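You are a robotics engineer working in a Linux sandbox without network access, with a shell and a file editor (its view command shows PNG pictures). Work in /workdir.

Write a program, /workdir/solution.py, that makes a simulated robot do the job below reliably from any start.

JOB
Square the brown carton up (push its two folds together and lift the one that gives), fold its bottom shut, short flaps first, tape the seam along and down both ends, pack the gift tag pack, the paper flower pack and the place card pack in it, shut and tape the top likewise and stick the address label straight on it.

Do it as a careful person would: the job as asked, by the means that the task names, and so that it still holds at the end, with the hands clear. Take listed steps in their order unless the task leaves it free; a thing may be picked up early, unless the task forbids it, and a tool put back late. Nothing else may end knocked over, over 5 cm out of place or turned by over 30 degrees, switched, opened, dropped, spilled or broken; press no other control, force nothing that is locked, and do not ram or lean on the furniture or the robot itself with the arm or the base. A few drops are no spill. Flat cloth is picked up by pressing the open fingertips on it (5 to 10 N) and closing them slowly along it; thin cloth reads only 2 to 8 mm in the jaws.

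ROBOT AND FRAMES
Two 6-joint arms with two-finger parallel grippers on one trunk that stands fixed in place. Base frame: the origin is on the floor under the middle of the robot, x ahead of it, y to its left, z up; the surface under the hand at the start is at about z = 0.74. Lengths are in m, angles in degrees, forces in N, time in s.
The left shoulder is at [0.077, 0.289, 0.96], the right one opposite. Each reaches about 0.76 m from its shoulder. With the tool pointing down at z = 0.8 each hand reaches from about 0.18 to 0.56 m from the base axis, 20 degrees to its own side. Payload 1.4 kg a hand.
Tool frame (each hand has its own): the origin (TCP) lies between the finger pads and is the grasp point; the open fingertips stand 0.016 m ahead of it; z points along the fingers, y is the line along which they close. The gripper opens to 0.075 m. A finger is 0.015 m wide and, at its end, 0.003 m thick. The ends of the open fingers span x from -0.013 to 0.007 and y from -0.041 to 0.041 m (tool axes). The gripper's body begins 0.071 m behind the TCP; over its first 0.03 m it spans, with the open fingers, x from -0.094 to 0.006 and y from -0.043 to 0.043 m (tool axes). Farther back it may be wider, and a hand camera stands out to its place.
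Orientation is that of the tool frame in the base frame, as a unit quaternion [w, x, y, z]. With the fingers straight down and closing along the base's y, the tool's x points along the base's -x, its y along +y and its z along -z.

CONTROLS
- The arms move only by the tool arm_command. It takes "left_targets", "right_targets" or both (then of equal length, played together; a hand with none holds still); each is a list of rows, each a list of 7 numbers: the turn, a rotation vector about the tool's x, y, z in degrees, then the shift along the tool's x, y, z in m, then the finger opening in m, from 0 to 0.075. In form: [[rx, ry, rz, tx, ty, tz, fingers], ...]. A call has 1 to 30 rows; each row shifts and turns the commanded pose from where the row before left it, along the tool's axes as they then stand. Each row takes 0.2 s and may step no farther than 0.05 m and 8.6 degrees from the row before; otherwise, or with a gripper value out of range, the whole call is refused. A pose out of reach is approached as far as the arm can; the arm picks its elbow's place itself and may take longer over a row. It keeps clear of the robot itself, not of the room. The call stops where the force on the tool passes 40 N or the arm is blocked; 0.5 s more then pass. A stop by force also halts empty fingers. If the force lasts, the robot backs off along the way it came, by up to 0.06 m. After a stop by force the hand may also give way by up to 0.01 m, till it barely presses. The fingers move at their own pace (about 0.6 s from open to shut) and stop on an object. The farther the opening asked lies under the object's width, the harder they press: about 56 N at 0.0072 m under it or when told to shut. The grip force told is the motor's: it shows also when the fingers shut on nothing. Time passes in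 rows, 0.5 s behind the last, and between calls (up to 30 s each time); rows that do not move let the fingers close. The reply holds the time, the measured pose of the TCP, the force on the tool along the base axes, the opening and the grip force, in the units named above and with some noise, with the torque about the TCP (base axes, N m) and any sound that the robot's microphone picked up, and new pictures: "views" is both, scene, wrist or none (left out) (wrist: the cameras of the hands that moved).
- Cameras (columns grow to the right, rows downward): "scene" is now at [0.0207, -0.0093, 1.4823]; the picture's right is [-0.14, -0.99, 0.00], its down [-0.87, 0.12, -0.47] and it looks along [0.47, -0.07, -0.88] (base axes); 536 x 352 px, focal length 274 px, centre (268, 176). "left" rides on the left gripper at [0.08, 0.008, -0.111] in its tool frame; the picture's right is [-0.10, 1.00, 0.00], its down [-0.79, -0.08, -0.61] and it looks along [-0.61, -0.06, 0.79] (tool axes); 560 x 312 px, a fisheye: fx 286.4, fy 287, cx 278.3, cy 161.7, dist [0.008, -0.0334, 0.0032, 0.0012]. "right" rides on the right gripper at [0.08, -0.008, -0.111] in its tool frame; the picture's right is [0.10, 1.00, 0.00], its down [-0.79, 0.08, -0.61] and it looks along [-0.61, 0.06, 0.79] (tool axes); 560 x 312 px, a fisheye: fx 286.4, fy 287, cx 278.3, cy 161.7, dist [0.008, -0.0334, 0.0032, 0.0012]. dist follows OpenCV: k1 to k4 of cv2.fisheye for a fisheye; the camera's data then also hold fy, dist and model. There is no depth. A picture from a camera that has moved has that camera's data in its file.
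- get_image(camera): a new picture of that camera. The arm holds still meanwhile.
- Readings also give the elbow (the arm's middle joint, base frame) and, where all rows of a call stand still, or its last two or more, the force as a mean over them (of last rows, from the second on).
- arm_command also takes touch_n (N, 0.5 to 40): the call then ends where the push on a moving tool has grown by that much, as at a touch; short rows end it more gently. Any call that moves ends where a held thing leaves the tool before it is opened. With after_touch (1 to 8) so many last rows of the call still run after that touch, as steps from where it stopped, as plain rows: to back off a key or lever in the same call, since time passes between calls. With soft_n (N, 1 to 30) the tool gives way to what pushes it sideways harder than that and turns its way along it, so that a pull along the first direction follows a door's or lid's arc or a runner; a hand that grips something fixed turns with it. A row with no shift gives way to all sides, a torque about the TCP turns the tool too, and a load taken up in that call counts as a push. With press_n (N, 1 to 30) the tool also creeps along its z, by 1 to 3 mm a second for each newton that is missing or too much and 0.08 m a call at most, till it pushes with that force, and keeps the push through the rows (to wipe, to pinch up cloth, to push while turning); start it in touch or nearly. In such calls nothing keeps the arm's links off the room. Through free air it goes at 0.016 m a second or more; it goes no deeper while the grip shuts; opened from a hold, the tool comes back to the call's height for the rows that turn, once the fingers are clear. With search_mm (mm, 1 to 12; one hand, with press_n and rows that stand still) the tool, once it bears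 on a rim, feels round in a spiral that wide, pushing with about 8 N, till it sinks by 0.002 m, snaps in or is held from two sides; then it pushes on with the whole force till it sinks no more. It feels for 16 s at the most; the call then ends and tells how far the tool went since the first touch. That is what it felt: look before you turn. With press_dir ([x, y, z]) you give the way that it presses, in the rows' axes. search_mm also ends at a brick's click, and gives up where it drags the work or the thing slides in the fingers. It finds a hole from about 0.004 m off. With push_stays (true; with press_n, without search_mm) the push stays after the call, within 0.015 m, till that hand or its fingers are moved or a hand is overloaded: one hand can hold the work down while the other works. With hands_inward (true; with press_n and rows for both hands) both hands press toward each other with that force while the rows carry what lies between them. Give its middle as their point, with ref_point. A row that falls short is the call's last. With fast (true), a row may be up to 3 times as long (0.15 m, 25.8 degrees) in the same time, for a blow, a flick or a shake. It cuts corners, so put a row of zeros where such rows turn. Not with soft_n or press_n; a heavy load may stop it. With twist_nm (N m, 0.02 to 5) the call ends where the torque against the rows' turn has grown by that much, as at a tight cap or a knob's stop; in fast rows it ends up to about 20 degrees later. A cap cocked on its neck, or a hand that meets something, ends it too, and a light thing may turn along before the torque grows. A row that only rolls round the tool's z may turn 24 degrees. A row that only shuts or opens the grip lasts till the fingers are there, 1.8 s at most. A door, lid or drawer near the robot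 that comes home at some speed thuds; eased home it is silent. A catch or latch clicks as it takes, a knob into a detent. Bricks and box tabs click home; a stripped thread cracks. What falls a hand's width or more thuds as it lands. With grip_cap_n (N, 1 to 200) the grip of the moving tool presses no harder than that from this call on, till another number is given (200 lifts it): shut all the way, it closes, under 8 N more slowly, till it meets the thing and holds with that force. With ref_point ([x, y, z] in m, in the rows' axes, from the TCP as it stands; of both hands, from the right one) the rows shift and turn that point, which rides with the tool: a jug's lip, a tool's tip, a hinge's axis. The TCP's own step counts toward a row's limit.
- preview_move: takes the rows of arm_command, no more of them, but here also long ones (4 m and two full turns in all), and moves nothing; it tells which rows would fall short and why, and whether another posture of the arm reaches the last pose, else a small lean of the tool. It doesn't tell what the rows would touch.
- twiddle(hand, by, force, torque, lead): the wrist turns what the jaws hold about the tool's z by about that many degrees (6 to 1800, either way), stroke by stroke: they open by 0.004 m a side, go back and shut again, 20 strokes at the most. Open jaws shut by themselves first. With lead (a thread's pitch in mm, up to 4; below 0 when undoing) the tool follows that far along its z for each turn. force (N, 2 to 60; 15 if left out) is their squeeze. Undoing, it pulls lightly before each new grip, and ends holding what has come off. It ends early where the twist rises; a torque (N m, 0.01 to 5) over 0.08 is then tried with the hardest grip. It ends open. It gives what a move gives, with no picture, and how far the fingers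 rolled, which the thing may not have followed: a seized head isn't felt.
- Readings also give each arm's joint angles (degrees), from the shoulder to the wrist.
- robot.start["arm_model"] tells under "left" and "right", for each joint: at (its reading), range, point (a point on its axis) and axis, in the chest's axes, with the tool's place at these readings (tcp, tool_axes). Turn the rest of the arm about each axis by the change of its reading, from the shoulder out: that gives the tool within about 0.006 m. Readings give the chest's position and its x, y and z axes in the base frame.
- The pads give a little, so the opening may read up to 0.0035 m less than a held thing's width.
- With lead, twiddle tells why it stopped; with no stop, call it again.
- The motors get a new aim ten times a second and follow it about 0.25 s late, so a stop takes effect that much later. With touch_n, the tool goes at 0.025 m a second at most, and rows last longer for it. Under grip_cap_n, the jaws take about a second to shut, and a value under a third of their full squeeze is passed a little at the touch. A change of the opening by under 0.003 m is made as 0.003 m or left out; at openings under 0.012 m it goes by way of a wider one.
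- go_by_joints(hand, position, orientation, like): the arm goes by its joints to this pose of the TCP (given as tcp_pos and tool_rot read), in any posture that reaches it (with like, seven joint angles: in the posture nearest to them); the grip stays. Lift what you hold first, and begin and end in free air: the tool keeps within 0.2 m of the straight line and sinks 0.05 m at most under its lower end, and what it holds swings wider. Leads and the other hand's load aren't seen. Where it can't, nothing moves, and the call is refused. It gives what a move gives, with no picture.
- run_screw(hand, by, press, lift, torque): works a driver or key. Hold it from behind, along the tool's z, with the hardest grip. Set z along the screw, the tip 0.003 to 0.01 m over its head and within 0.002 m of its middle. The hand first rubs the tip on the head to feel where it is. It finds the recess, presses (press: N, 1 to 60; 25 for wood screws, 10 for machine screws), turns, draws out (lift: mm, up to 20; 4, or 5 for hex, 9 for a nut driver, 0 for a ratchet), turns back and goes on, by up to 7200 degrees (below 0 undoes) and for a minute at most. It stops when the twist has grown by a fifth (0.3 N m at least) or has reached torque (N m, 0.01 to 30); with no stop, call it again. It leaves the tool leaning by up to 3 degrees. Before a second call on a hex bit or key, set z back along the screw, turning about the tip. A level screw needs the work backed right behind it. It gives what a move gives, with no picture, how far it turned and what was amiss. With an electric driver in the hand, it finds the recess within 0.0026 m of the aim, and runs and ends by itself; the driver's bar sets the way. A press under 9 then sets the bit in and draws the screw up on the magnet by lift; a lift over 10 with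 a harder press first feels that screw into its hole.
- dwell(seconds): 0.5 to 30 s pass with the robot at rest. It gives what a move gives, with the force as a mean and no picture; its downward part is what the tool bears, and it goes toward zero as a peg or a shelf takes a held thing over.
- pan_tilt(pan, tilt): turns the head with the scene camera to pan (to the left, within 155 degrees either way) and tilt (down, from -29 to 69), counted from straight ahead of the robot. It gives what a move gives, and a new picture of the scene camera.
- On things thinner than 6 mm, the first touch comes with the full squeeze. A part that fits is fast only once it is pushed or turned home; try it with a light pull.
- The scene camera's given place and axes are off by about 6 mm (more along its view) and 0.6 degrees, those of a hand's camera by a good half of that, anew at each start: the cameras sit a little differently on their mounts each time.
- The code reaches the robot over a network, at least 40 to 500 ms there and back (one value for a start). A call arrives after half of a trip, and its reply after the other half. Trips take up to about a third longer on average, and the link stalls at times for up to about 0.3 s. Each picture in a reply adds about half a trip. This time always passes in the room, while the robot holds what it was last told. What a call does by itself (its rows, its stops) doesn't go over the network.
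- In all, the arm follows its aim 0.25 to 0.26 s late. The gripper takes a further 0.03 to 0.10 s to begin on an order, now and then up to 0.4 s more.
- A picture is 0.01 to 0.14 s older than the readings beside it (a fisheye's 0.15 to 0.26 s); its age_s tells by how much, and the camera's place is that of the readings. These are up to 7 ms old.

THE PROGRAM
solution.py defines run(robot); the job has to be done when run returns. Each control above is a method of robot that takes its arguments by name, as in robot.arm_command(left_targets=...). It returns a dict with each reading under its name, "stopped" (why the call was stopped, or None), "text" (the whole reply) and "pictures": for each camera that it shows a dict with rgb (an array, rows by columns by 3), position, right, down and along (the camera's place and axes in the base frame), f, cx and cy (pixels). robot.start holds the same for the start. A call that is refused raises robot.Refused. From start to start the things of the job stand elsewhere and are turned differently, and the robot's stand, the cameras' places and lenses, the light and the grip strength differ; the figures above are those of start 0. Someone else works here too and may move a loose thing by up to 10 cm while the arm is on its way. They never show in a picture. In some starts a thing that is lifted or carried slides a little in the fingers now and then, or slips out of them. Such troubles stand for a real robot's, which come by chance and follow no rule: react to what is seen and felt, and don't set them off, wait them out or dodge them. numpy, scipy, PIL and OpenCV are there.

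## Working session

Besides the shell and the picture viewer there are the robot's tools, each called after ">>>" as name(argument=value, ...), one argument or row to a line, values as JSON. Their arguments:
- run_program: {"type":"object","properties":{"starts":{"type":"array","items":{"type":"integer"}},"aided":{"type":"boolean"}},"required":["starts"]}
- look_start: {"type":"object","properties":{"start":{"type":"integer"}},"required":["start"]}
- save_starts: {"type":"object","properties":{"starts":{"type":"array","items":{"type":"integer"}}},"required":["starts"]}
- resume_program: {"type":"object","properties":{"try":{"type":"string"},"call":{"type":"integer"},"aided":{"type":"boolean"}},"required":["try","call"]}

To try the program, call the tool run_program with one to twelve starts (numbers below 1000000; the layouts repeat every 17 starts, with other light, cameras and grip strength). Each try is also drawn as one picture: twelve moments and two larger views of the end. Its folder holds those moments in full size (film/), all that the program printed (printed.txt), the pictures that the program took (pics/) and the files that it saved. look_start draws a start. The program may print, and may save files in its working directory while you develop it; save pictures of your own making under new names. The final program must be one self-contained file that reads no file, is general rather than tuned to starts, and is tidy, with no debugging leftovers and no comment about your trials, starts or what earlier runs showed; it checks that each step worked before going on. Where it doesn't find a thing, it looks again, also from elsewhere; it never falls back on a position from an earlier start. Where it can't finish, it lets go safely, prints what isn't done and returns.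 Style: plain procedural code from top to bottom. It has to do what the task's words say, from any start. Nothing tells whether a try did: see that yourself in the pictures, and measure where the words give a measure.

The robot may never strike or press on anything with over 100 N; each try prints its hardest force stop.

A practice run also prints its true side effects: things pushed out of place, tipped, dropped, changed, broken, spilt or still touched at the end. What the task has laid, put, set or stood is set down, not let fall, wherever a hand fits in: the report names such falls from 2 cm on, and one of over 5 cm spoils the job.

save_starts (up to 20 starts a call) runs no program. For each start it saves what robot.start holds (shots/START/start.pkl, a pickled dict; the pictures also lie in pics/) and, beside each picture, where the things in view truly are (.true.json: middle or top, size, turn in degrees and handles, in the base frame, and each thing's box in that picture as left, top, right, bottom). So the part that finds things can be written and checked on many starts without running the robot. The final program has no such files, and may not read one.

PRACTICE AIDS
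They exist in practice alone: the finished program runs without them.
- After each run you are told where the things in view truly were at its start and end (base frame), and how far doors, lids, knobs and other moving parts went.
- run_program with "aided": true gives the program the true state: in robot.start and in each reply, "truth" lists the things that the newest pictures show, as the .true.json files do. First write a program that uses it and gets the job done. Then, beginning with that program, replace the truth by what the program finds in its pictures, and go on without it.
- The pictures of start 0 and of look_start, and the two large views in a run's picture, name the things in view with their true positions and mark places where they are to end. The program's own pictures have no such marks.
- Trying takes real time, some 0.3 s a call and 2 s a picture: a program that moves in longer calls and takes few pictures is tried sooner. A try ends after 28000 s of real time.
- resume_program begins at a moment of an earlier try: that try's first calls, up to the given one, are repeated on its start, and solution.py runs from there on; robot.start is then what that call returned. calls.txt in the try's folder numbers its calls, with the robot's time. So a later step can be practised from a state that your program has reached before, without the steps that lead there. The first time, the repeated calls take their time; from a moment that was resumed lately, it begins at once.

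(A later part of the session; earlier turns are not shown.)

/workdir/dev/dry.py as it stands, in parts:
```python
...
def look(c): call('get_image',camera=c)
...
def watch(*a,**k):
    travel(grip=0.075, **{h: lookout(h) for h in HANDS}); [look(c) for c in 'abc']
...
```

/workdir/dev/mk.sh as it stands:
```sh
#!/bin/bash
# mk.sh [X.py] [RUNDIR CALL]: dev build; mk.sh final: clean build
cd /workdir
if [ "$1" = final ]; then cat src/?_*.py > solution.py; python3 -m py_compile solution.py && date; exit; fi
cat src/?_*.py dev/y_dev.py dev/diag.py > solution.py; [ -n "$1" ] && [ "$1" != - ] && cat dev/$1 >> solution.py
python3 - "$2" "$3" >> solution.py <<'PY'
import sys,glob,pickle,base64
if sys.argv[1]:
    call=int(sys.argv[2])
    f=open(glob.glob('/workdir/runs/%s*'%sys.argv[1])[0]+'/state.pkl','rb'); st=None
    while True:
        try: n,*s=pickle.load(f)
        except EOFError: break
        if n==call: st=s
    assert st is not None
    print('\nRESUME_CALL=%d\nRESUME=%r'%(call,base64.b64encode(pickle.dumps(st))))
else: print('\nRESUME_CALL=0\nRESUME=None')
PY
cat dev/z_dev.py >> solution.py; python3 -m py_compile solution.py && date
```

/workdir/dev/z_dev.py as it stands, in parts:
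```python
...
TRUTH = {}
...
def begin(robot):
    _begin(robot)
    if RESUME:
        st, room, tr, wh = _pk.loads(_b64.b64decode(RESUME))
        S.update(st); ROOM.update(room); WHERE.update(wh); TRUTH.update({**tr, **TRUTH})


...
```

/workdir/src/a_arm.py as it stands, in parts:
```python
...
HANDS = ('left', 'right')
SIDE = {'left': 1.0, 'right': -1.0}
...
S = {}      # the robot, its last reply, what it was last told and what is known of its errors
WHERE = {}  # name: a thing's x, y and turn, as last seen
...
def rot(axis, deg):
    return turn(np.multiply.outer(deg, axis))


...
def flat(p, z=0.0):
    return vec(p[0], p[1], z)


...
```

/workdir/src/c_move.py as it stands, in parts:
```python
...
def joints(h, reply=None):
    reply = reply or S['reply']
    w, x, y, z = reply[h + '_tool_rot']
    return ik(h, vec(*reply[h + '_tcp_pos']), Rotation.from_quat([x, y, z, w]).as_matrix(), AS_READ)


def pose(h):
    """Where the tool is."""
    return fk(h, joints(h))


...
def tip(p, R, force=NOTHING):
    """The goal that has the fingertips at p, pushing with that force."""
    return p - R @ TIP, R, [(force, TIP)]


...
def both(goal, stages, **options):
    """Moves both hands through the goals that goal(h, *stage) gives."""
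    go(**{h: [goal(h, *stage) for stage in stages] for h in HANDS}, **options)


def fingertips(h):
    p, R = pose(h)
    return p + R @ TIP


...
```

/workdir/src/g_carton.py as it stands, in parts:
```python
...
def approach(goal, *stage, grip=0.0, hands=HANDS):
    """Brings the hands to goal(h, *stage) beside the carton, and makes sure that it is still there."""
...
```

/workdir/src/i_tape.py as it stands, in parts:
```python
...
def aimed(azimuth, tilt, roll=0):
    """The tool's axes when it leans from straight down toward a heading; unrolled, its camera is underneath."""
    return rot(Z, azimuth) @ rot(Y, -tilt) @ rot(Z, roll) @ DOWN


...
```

View /workdir/pics/a.png

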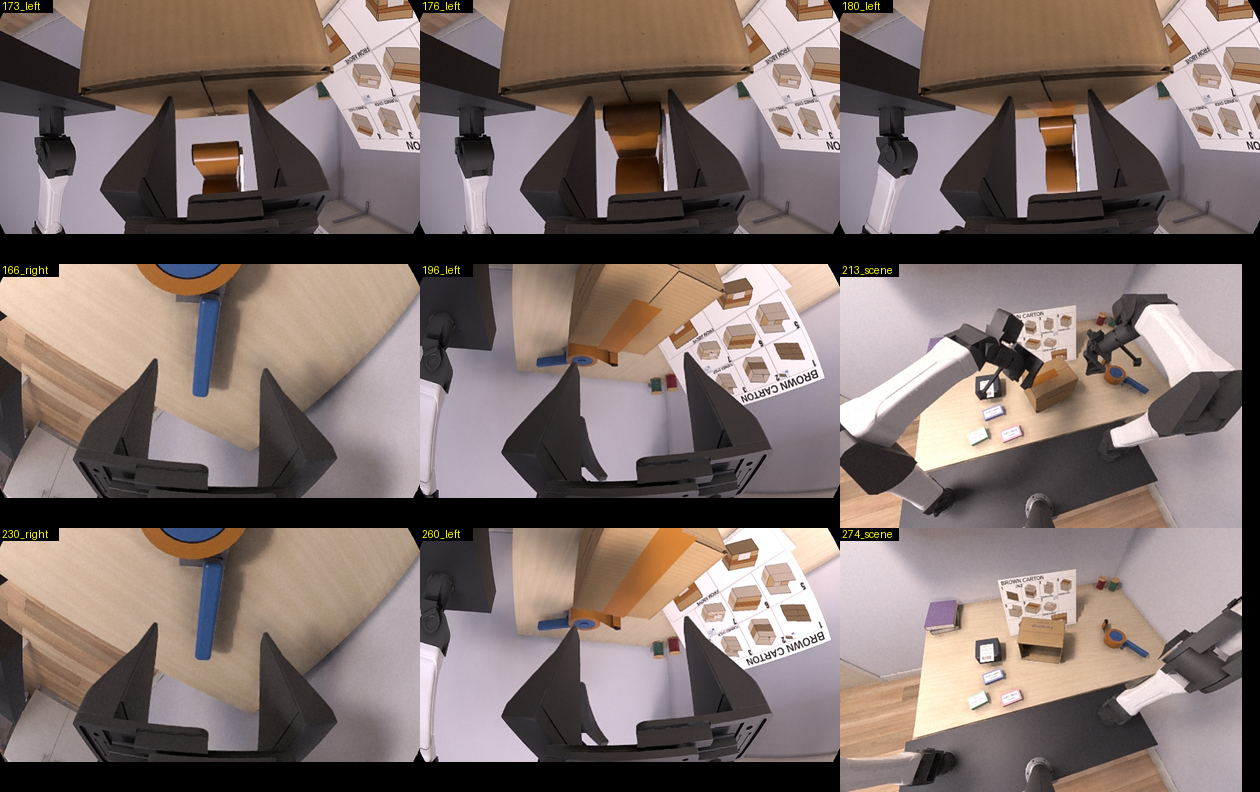

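```bash
cd /workdir
cat > dev/r5.py <<'E'


def run(robot):
    begin(robot)
    S['told'] = {h: joints(h) for h in HANDS}
    S['aim'] = {h: (*pose(h), []) for h in HANDS}
    watch()
    def goal(h, t, z, swung, out=0.0, force=0.0):
        v, s = WHERE['carton'], SIDE[h]
        W = rot(Z, v[2] * (1 - t))
        middle = flat(v) - rot(Z, v[2]) @ X * 0.018
        middle += (S['spot'] + X * 0.0 - middle) * t
        R = aimed(-s * 78, 62, s * (78 + swung))
        return tip(middle + Z * z + W @ Y * s * (0.114 + out), R, force * (0.1 * Z - s * W @ Y))
    def rep(tag):
        look('scene'); c = TRUTH['brown carton']; l, r = fingertips('left'), fingertips('right')
        print(tag, 'tilt', c['tilt'], c['yaw'], ((c['centre'] - (l + r) / 2) * 1000).round(), 'r %.0f d %.0f' % (np.linalg.norm(c['centre'] - (l + r) / 2) * 1000, np.linalg.norm(l - r) * 1000), [round(S['reply'][h + '_ft_force'][1]) for h in HANDS])
    approach(goal, 0, 0.93, 0, 0.04)
    both(goal, [(0, 0.805, 0, 0.025)], step=0.025)
    both(goal, [(0, 0.805, 0, 0, 1), (0, 0.805, 0, 0, 8)], step=0.01)
    rep('clasp')
    for w in ((0.1, 0.825, 0), (0.3, 0.845, 0), (0.6, 0.858, 0), (0.8, 0.87, 0), (0.9, 0.892, 0)):
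        both(goal, [(*w, 0, 8)], step=0.011)
        rep(w)
    for z in (0.87, 0.85, 0.834):
        both(goal, [(1, z, 0, 0, 8)], step=0.008)
        rep(z)
    both(goal, [(1, 0.842, 0), (1, 0.842, 0, 0.025), (1, 0.95, 0, 0.04)], step=0.015)
    rep('free')
E
dev/mk.sh r5.py 071_start3 225; python3 dev/v.py 071_start3 3 0.75 r3 r6 r8 >/dev/null
```

```text
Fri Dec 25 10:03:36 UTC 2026
```

>>> resume_program(
  try="071_start3",
  call=225,
  aided=true,
)

```text
start 3: the program ran to its end; ended at 498 s after 27 calls; force stops 0; side effects: none; picture: runs/072_start3/film.png
truly, at the start (base frame, m): brown carton middle [0.323, -0.203, 0.742], turned -59.0 degrees; gift tag pack middle [0.259, 0.058, 0.752], turned -83.0 degrees; brown carton inside top [0.289, -0.223, 0.818], turned -59.0 degrees; paper flower pack middle [0.283, 0.206, 0.757], turned 104.0 degrees; place card pack middle [0.387, 0.127, 0.755], turned -81.0 degrees; address label middle [0.498, 0.131, 0.815], turned -94.0 degrees; brown carton left wall middle [0.305, -0.173, 0.748], turned to 2.0 degrees (shut 90.0, open 0.0); brown carton left bottom flap middle [0.236, -0.213, 0.748], turned to 0.0 degrees (shut 90.0, open 0.0); brown carton front bottom flap middle [0.251, -0.246, 0.742], turned to 0.0 degrees (shut 90.0, open 0.0); brown carton left top flap middle [0.374, -0.132, 0.748], turned to 0.0 degrees (shut 90.0, open 0.0); brown carton back wall middle [0.399, -0.332, 0.751], turned to 178.0 degrees (shut 90.0, open 0.0); brown carton front top flap middle [0.395, -0.16, 0.742], turned to 0.0 degrees (shut 90.0, open 0.0); brown carton back bottom flap middle [0.327, -0.375, 0.751], turned to 0.0 degrees (shut 90.0, open 0.0); brown carton back top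 flap middle [0.471, -0.289, 0.751], turned to 0.0 degrees (shut 90.0, open 0.0); label feeder middle [0.531, 0.129, 0.777], turned -94.0 degrees; blue tape gun middle [0.49, -0.538, 0.769], turned 11.0 degrees
truly, at the end (base frame, m): brown carton middle [0.563, -0.161, 0.742], turned 90.0 degrees; gift tag pack middle [0.259, 0.058, 0.752], turned -83.0 degrees; brown carton inside top [0.603, -0.161, 0.818], turned 90.0 degrees; paper flower pack middle [0.283, 0.206, 0.757], turned 104.0 degrees; place card pack middle [0.387, 0.127, 0.755], turned -81.0 degrees; address label middle [0.498, 0.131, 0.815], turned -94.0 degrees; brown carton right top flap middle [0.483, -0.048, 0.818], turned to 1.2 degrees (shut 90.0, open 0.0); brown carton left top flap middle [0.484, -0.27, 0.819], turned to 1.0 degrees (shut 90.0, open 0.0); brown carton back top flap middle [0.479, -0.157, 0.895], turned to 0.8 degrees (shut 90.0, open 0.0); brown carton right wall middle [0.563, -0.047, 0.819], turned to 88.5 degrees (shut 90.0, open 0.0); brown carton left wall middle [0.563, -0.271, 0.819], turned to 88.5 degrees (shut 90.0, open 0.0); brown carton back wall middle [0.563, -0.157, 0.895], turned to 91.5 degrees (shut 90.0, open 0.0); brown carton right bottom flap middle [0.605, -0.085, 0.819], turned to 90.1 degrees (shut 90.0, open 0.0); label feeder middle [0.531, 0.129, 0.777], turned -94.0 degrees; brown carton back bottom flap middle [0.609, -0.157, 0.857], turned to 90.3 degrees (shut 90.0, open 0.0); brown carton front top flap middle [0.479, -0.161, 0.742], turned to 1.1 degrees (shut 90.0, open 0.0)
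truly, parts that move: brown carton left wall turns from 90 (shut) to 0 (open) degrees: 2 at the start, 2 to 88.5 on the way, 88.5 at the end; brown carton left bottom flap turns from 90 (shut) to 0 (open) degrees: 0 at the start, 0 to 90.9 on the way, 90 at the end; brown carton front bottom flap turns from 90 (shut) to 0 (open) degrees: 0 at the start, 0 to 90.4 on the way, 90.3 at the end; brown carton left top flap turns from 90 (shut) to 0 (open) degrees: 0 at the start, 0 to 4 on the way, 1 at the end; brown carton back wall turns from 90 (shut) to 0 (open) degrees: 178 at the start, 91.5 to 178 on the way, 91.5 at the end; brown carton front top flap turns from 90 (shut) to 0 (open) degrees: 0 at the start, -0.4 to 2.9 on the way, 1.1 at the end; brown carton back bottom flap turns from 90 (shut) to 0 (open) degrees: 0 at the start, 0 to 90.4 on the way, 90.3 at the end; brown carton back top flap turns from 90 (shut) to 0 (open) degrees: 0 at the start, 0 to 0.8 on the way, 0.8 at the end
#229 t468 run err [-1  3] -1.4 sh -1.5 (2, 0.54) [ 0.421 -0.16   1.556]
clasp tilt 90 93.0 [96.  2. 51.] r 109 d 221 [7, -7]
(0.1, 0.825, 0) tilt 79 92.0 [105.   2.  30.] r 109 d 221 [6, -6]
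(0.3, 0.845, 0) tilt 12 88.0 [182.   4. -93.] r 204 d 221 [5, -3]
(0.6, 0.858, 0) tilt 0 90.0 [ 152.    3. -128.] r 199 d 208 [0, 0]
(0.8, 0.87, 0) tilt 0 90.0 [ 149.    5. -140.] r 204 d 207 [0, 0]
(0.9, 0.892, 0) tilt 0 90.0 [ 147.    6. -163.] r 219 d 207 [0, -4]
0.87 tilt 0 90.0 [ 145.    7. -143.] r 204 d 207 [1, 1]
0.85 tilt 0 90.0 [ 145.    8. -122.] r 190 d 207 [0, 2]
0.834 tilt 0 90.0 [ 145.    7. -107.] r 180 d 207 [0, 0]
free tilt 0 90.0 [ 143.    9. -207.] r 252 d 307 [0, -4]
```

View /workdir/pics/a.png

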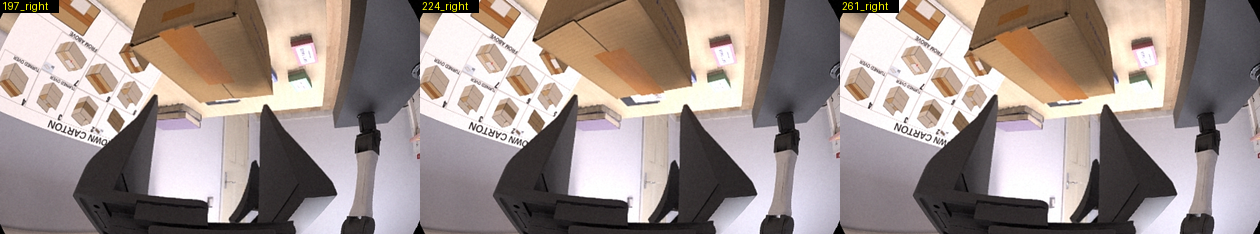

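```bash
cd /workdir && wc -l src/* && cat src/a_arm.py src/b_plan.py src/c_move.py
```

```text
  146 src/a_arm.py
   90 src/b_plan.py
  149 src/c_move.py
  227 src/d_see.py
   56 src/e_things.py
  145 src/f_survey.py
  108 src/g_carton.py
  222 src/h_fold.py
  214 src/i_tape.py
 1357 total
"""Squares a carton up, tapes its bottom, packs it, tapes its top and labels it."""
import math

import cv2
import numpy as np
from scipy.optimize import least_squares
from scipy.spatial.transform import Rotation

X, Y, Z = np.eye(3)
NOTHING = np.zeros(3)
HANDS = ('left', 'right')
SIDE = {'left': 1.0, 'right': -1.0}
OTHER = {'left': 'right', 'right': 'left'}
TABLE = 0.74

S = {}      # the robot, its last reply, what it was last told and what is known of its errors
WHERE = {}  # name: a thing's x, y and turn, as last seen
ROOM = {}   # name: the boxes (middle, axes, half sizes) that stand for a thing when moves are planned


class Trouble(Exception):
    """A step did not work."""


# ---------------------------------------------------------------- geometry

def vec(*v):
    return np.array(v, float)


def unit(v):
    return np.asarray(v, float) / np.linalg.norm(v)


def turn(v):
    """The matrix of a rotation vector in degrees."""
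    return Rotation.from_rotvec(np.radians(v)).as_matrix()


def rot(axis, deg):
    return turn(np.multiply.outer(deg, axis))


def rotvec(R):
    return np.degrees(Rotation.from_matrix(R).as_rotvec())


def frame(z, x):
    z = unit(z)
    x = unit(x - z * (x @ z))
    return np.column_stack([x, np.cross(z, x), z])


def sin(deg):
    return math.sin(math.radians(deg))


def cos(deg):
    return math.cos(math.radians(deg))


def wrap(deg, period=360):
    return (deg + period / 2) % period - period / 2


def flat(p, z=0.0):
    return vec(p[0], p[1], z)


def block(middle, size, axes=np.eye(3)):
    """The corners of a box as a prism: those of its base, then those of its top."""
    return middle + (np.array([(x, y, z) for z in (-1, 1) for x, y in ((-1, -1), (1, -1), (1, 1), (-1, 1))]) * size / 2) @ axes.T


def disc(middle, radius, height):
    return middle + np.array([(radius * cos(a), radius * sin(a), z) for z in (-height / 2, height / 2) for a in range(0, 360, 20)])


DOWN = frame(-Z, -X)


# ---------------------------------------------------------------- the arms

JOINT_LOW = vec(-140, -80, 22, -86, 6, -116)
JOINT_HIGH = vec(165, 110, 172, 85, 174, 116)
JOINT_STIFFNESS = vec(320, 350, 280, 12, 12, 12)
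WRIST = vec(0.044, 0, 0.1665)
TIP = vec(0, 0, 0.016)
AS_READ = np.zeros(11)


def arm_root(h, errors):
    """An arm's errors are those of its six joints (degrees), and its root's shift (mm) and tilt (degrees)."""
    errors = S['errors'][h] if errors is None else errors
    return errors[:6], vec(0.06, 0.3 * SIDE[h], 0.96) + errors[6:9] / 1000, turn(vec(*errors[9:], 0))


def links(h, q, errors=None):
    """Origin and axes of the upper arm, the forearm, the wrist and the tool, for one set of joint angles or many."""
    zeros, root, tilt = arm_root(h, errors)
    s, q = SIDE[h], (q + zeros).T
    swing = tilt @ rot(Z, -s * q[0])
    shoulder = root + swing @ vec(0.02, 0, 0)
    upper = swing @ rot(Y, q[1])
    elbow = shoulder + upper @ vec(0, 0, 0.264)
    fore = upper @ rot(Y, q[2])
    bent = fore @ rot(Y, q[3])
    wrist = elbow + fore @ vec(-0.06, 0, 0.245) + bent @ vec(0, 0, 0.074)
    R = bent @ rot(X, -s * (q[4] - 90)) @ rot(Z, -s * q[5])
    return (shoulder, upper), (elbow, fore), (wrist, bent), (wrist + R @ WRIST, R)


def fk(h, q, errors=None):
    return links(h, q, errors)[3]


def ik(h, p, R, errors=None):
    zeros, root, tilt = arm_root(h, errors)
    s, w, R = SIDE[h], (p - R @ WRIST - root) @ tilt, tilt.T @ R
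    swing = math.atan2(w[1], w[0])
    c, n = math.cos(swing), math.sin(swing)
    x, _, z = R.T @ np.array([[c, -n, 0], [n, c, 0], [0, 0, 1]])
    pitch = (math.atan2(z[0], z[2]) + 1) % (2 * math.pi) - 1
    side = math.asin(max(-1, min(1, -z[1])))
    cp, sp, cs, ss = math.cos(pitch), math.sin(pitch), math.cos(side), math.sin(side)
    roll = math.atan2(x @ (sp * ss, cs, cp * ss), x @ (cp, 0, -sp))
    u, v = math.hypot(w[0], w[1]) - 0.02 - 0.074 * sp, w[2] - 0.074 * cp
    a, b, d = 0.264, math.hypot(0.245, 0.06), math.hypot(u, v)
    bend = math.acos(max(-1, min(1, (d * d - a * a - b * b) / (2 * a * b))))
    q2 = math.atan2(u, v) - math.atan2(b * math.sin(bend), a + b * math.cos(bend))
    q3 = bend + math.atan2(0.06, 0.245) - max(0.0, d - a - b) * 10
    return np.degrees([-s * swing, q2, q3, pitch - q2 - q3, math.pi / 2 - s * side, -s * roll]) - zeros


def leeway(q):
    """By how many degrees the joints stay inside their ranges."""
    return min((q - JOINT_LOW).min(), (JOINT_HIGH - q).min())


def joint_torques(h, q, loads):
    """What the joints must give for the hand to exert these forces at these points."""
    (shoulder, upper), (elbow, fore), (wrist, bent), (_, R) = links(h, q)
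    s, across = SIDE[h], upper[:, 1]
    axes = np.array([-s * Z, across, across, across, -s * bent[:, 0], -s * R[:, 2]])
    points = np.array([vec(0.06, 0.3 * s, 0), shoulder, elbow, wrist - 0.074 * bent[:, 2], wrist, wrist])
    return sum(((axes * np.cross(at - points, f)).sum(1) for f, at in loads), np.zeros(6))


# ---------------------------------------------------------------- keeping clear

ARM_BALLS = (np.array([(0, 0, z, 0.045) for z in np.linspace(0, 0.264, 6)]),
             np.array([(-0.06, 0, z, 0.036) for z in np.linspace(0, 0.245, 7)] + [(-0.02, 0, 0, 0.072), (-0.06, 0, 0.245, 0.048)]),
             np.array([(-0.04, 0, 0, 0.035), (-0.085, 0, 0, 0.035)]))
FINGER_BALLS = np.array([(-0.001, 0.002, 0.01, 0.007), (-0.008, 0.004, -0.005, 0.012), (-0.014, 0.005, -0.025, 0.018),
                         (-0.012, 0.008, -0.05, 0.018), (-0.045, 0.008, -0.045, 0.018), (-0.08, 0.008, -0.06, 0.016)])
HAND_BALLS = np.array([(x, y, -0.081, 0.019) for x in (-0.08, -0.045, -0.01) for y in (-0.028, 0, 0.028)]
                      + [(-0.045, 0, z, 0.03) for z in (-0.115, -0.14, -0.17)]
                      + [(0.03, 0, -0.122, 0.008), (0.055, 0, -0.122, 0.008), (0.088, 0, -0.121, 0.027)])
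ROBOT_PLATE = (vec(-0.1, 0, 0.85), np.eye(3), vec(0.25, 0.41, 0.05))
ROBOT_MAST = (vec(-0.05, 0, 1.2), np.eye(3), vec(0.08, 0.08, 0.35))


def balls(h, q, opening=None, load=True):
    """Middles and radii of the balls that stand for an arm and what it holds; the upper arm's come first."""
    finger = FINGER_BALLS + (0, (S['grip'][h] if opening is None else opening) / 2, 0, 0)
    groups = ARM_BALLS + (np.vstack([HAND_BALLS, finger, finger * (1, -1, 1, 1), S['load'][h][:None if load else 0]]),)
    middles = [o[..., None, :] + g[:, :3] @ np.swapaxes(A, -1, -2) for (o, A), g in zip(links(h, q), groups)]
    return np.concatenate(middles, -2), np.concatenate([g[:, 3] for g in groups])


def outside(points, box):
    middle, axes, half = box
    e = np.abs((points - middle) @ axes) - half
    return np.linalg.norm(np.maximum(e, 0), axis=-1) + np.minimum(e.max(-1), 0)


def room_gap(h, q, opening=None, but=()):
    """How far the arm stays from itself, the table and all things but those named."""
    middles, radii = balls(h, q, opening)
    own = np.linalg.norm(middles[..., 17:, None, :] - middles[..., None, :4, :], axis=-1).min(-1) - radii[17:] - 0.05
    middles, radii = middles[..., 3:, :], radii[3:]
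    d = middles[..., 2] - TABLE
    for box in [b for name in ROOM if name not in but for b in ROOM[name]] + [ROBOT_PLATE, ROBOT_MAST]:
        d = np.minimum(d, outside(middles, box))
    return np.minimum((d - radii).min(-1), own.min(-1))


def arm_gap(q):
    """How far the two arms stay from each other."""
    (a, ra), (b, rb) = (balls(h, q[h]) for h in HANDS)
    a, b = a[..., 6:, None, :], b[..., None, 6:, :]
    return (np.linalg.norm(a - b, axis=-1) - ra[6:, None] - rb[6:]).min((-1, -2))


def joint_rows(h, way):
    """Joint angles along a way, as far apart as one row may go."""
    p, R = fk(h, way)
    steps = np.maximum(np.linalg.norm(np.diff(p, axis=0), axis=1) / 0.046,
                       np.linalg.norm(rotvec(np.swapaxes(R[:-1], 1, 2) @ R[1:]), axis=1) / 7.9)
    along = np.concatenate([[0], np.cumsum(steps + 1e-9)])
    at = np.linspace(0, along[-1], math.ceil(along[-1]) + 1)
    return np.column_stack([np.interp(at, along, joint) for joint in way.T])


def lack(gaps, wanted):
    """By how much each point of a way lacks the wanted room; near its ends it needs no more than there."""
    grown = np.linspace(0, 0.2, gaps.shape[-1])
    return np.maximum(0, np.minimum(wanted, np.minimum(gaps[..., :1] + grown, gaps[..., -1:] + grown[::-1])) - gaps)


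def free_way(h, q0, q1, other=None, but=()):
    """A short way between two sets of joint angles that keeps clear of the room and of the other arm, or None."""
    t = np.linspace(0, 1, 28)
    waves = np.sin(np.outer(t, (1, 2, 3)) * math.pi)

    def judge(bends):
        ways = q0 + np.outer(t, q1 - q0) + waves @ bends
        ways = np.clip(ways, np.minimum(JOINT_LOW, np.minimum(q0, q1)), np.maximum(JOINT_HIGH, np.maximum(q0, q1)))
        every = ways.reshape(-1, 6)
        short = lack(room_gap(h, every, but=but).reshape(len(ways), -1), 0.035)
        if other is not None:
            short = np.maximum(short, lack(arm_gap({h: every, OTHER[h]: other}).reshape(len(ways), -1), 0.05))
        length = np.linalg.norm(np.diff(ways, axis=1) * (1.5, 1.5, 1.2, 1, 1, 0.8), axis=2).sum(1)
        cost = length + 1500 * short.sum(1) + 6000 * short.max(1)
        rank = np.argsort(cost)
        return cost[rank[0]], short[rank[0]].max(), ways[rank[0]], bends[rank[:8]]
    best = judge(np.zeros((1, 3, 6)))
    rng = np.random.default_rng(0)
    for width in (1.0, 1.5, 2.2):
        if best[1] > 0.012:
            middle, spread = np.zeros((3, 6)), np.outer((1, 0.5, 0.3), (12, 14, 18, 18, 14, 14)) * width
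            for _ in range(9):
                found = judge(middle + spread * rng.normal(size=(50, 3, 6)))
                middle, spread = found[3].mean(0), 0.45 * spread + 0.55 * found[3].std(0)
                best = min(best, found, key=lambda f: f[0])
    return joint_rows(h, best[2]) if best[1] <= 0.024 else None


# ---------------------------------------------------------------- moving

def call(control, **arguments):
    S['reply'] = {**S['reply'], **getattr(S['robot'], control)(**arguments)}
    return S['reply']


def joints(h, reply=None):
    reply = reply or S['reply']
    w, x, y, z = reply[h + '_tool_rot']
    return ik(h, vec(*reply[h + '_tcp_pos']), Rotation.from_quat([x, y, z, w]).as_matrix(), AS_READ)


def pose(h):
    """Where the tool is."""
    return fk(h, joints(h))


def gap(h):
    return S['reply'][h + '_finger_gap']


def heard(reply):
    return [w.strip() for line in reply['text'].split('\n') if line.startswith('heard:') for w in line[6:].split(',')]


def play(ways, grips=None, hold=0, **options):
    """Sends joint angles as rows, the same number for each hand."""
    rows = {}
    for h, way in ways.items():
        S['grip'][h] = (grips or {}).get(h, S['grip'][h])
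        p, R = fk(h, np.vstack([S['told'][h], way, *[way[-1:]] * hold]), AS_READ)
        back = np.swapaxes(R[:-1], 1, 2)
        rows[h] = np.column_stack([rotvec(back @ R[1:]), np.einsum('nij,nj->ni', back, np.diff(p, axis=0)),
                                   np.full(len(back), S['grip'][h])])
    count = len(rows[h])
    for first in range(0, count, 30):
        reply = call('arm_command', **{h + '_targets': rows[h][first:first + 30].tolist() for h in ways}, **options)
        S['sounds'] += heard(reply)
        if reply['stopped'] or 'out of reach' in reply['text']:
            for h in ways:
                S['told'][h] = joints(h)
                S['aim'][h] = (*pose(h), [])
            raise Trouble(reply['stopped'] or 'a move is out of reach')
    for h, way in ways.items():
        S['told'][h] = way[-1]


def within_reach(h, p, R, pivot, low=JOINT_LOW, high=JOINT_HIGH):
    """Joint angles inside their ranges for a pose; where need be, the tool leans about the pivot."""
    def wrong(q):
        P, Q = fk(h, q)
        return np.r_[(P + Q @ pivot - p - R @ pivot) * 3000, rotvec(R.T @ Q)]
    q = ik(h, p, R)
    if np.all((low <= q) & (q <= high)):
        return q
    return least_squares(wrong, np.clip(q, low + 0.1, high - 0.1), bounds=(low, high), xtol=1e-5, ftol=1e-5).x


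def order_for(h, p, R, loads):
    """The joint angles to ask for, so that the tool stands at p and R and exerts the loads (force, point in its own axes)."""
    def bend(q):
        P, Q = fk(h, q)
        return np.degrees(joint_torques(h, q, [(f, P + Q @ at) for f, at in loads]) / JOINT_STIFFNESS)
    first = bend(np.clip(ik(h, p, R), JOINT_LOW, JOINT_HIGH))
    q = within_reach(h, p, R, loads[0][1] if loads else NOTHING, JOINT_LOW - np.minimum(first, 0), JOINT_HIGH - np.maximum(first, 0))
    return np.clip(q + bend(q), JOINT_LOW - 1, JOINT_HIGH + 1)


def tip(p, R, force=NOTHING):
    """The goal that has the fingertips at p, pushing with that force."""
    return p - R @ TIP, R, [(force, TIP)]


def go(step=0.03, grip=None, hold=0, **ways):
    """Moves the hands in straight lines through their lists of (p, R, loads)."""
    orders = {h: [] for h in ways}
    for k in range(max(len(way) for way in ways.values())):
        ends = {h: (S['aim'][h], way[min(k, len(way) - 1)]) for h, way in ways.items()}
        count = max(1, math.ceil(max(np.linalg.norm(b[0] - a[0]) for a, b in ends.values()) / step - 1e-6))
        while True:
            part = {}
            for h, (a, b) in ends.items():
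                v = rotvec(a[1].T @ b[1])
                part[h] = [order_for(h, a[0] + (b[0] - a[0]) * t, a[1] @ turn(v * t),
                                     [(f * (1 - t), at) for f, at in a[2]] + [(f * t, at) for f, at in b[2]])
                           for t in np.arange(1, count + 1) / count]
            poses = [fk(h, [(orders[h] or [S['told'][h]])[-1]] + part[h]) for h in ways]
            worst = max(max(np.linalg.norm(np.diff(p, axis=0), axis=1).max() / 0.048,
                            np.linalg.norm(rotvec(np.swapaxes(R[:-1], 1, 2) @ R[1:]), axis=1).max() / min(8.3, 420 * step)) for p, R in poses)
            if worst <= 1:
                break
            if count > 80:
                raise Trouble('a move is out of reach')
            count = max(count + 1, math.ceil(count * worst))
        for h in ways:
            orders[h] += part[h]
            S['aim'][h] = ends[h][1]
    play({h: np.array(orders[h]) for h in ways}, None if grip is None else dict.fromkeys(ways, grip), hold)


def fingers(h, opening, hold=2):
    play({h: S['told'][h][None]}, {h: opening}, hold)


def travel(grip=None, but=(), **goals):
    """Takes the hands through free air to their (p, R, loads), together where they can."""
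    now, end = dict(S['told']), {h: order_for(h, *goal) for h, goal in goals.items()}
    plans = []
    if len(goals) == 2:
        ways = {h: free_way(h, now[h], end[h], but=but) for h in HANDS}
        if all(way is not None for way in ways.values()):
            count = max(len(way) for way in ways.values())
            ways = {h: way[np.minimum(np.arange(count), len(way) - 1)] for h, way in ways.items()}
            if lack(arm_gap(ways), 0.05).max() < 0.012:
                plans = [ways]
    for order in (list(goals), list(goals)[::-1]):
        if not plans:
            stands = dict(now)
            for h in order:
                plans.append({h: free_way(h, now[h], end[h], stands[OTHER[h]], but)})
                stands[h] = end[h]
            if any(way is None for ways in plans for way in ways.values()):
                plans = []
    if not plans:
        raise Trouble('no free way for the hand')
    for ways in plans:
        play({h: way[1:] for h, way in ways.items()}, None if grip is None else dict.fromkeys(ways, grip))
        S['aim'].update({h: goals[h] for h in ways})


def both(goal, stages, **options):
    """Moves both hands through the goals that goal(h, *stage) gives."""
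    go(**{h: [goal(h, *stage) for stage in stages] for h in HANDS}, **options)


def fingertips(h):
    p, R = pose(h)
    return p + R @ TIP


def begin(robot):
    S.update(robot=robot, reply=robot.start, sounds=[], errors=dict.fromkeys(HANDS, AS_READ), load={h: np.zeros((0, 4)) for h in HANDS})
    S.update(colours={}, mount={camera: np.zeros(6) for camera in ('scene',) + HANDS})
    S['told'] = {h: joints(h) for h in HANDS}
    S['aim'] = {h: (*pose(h), []) for h in HANDS}
    S['grip'] = {h: min(gap(h), 0.075) for h in HANDS}
```

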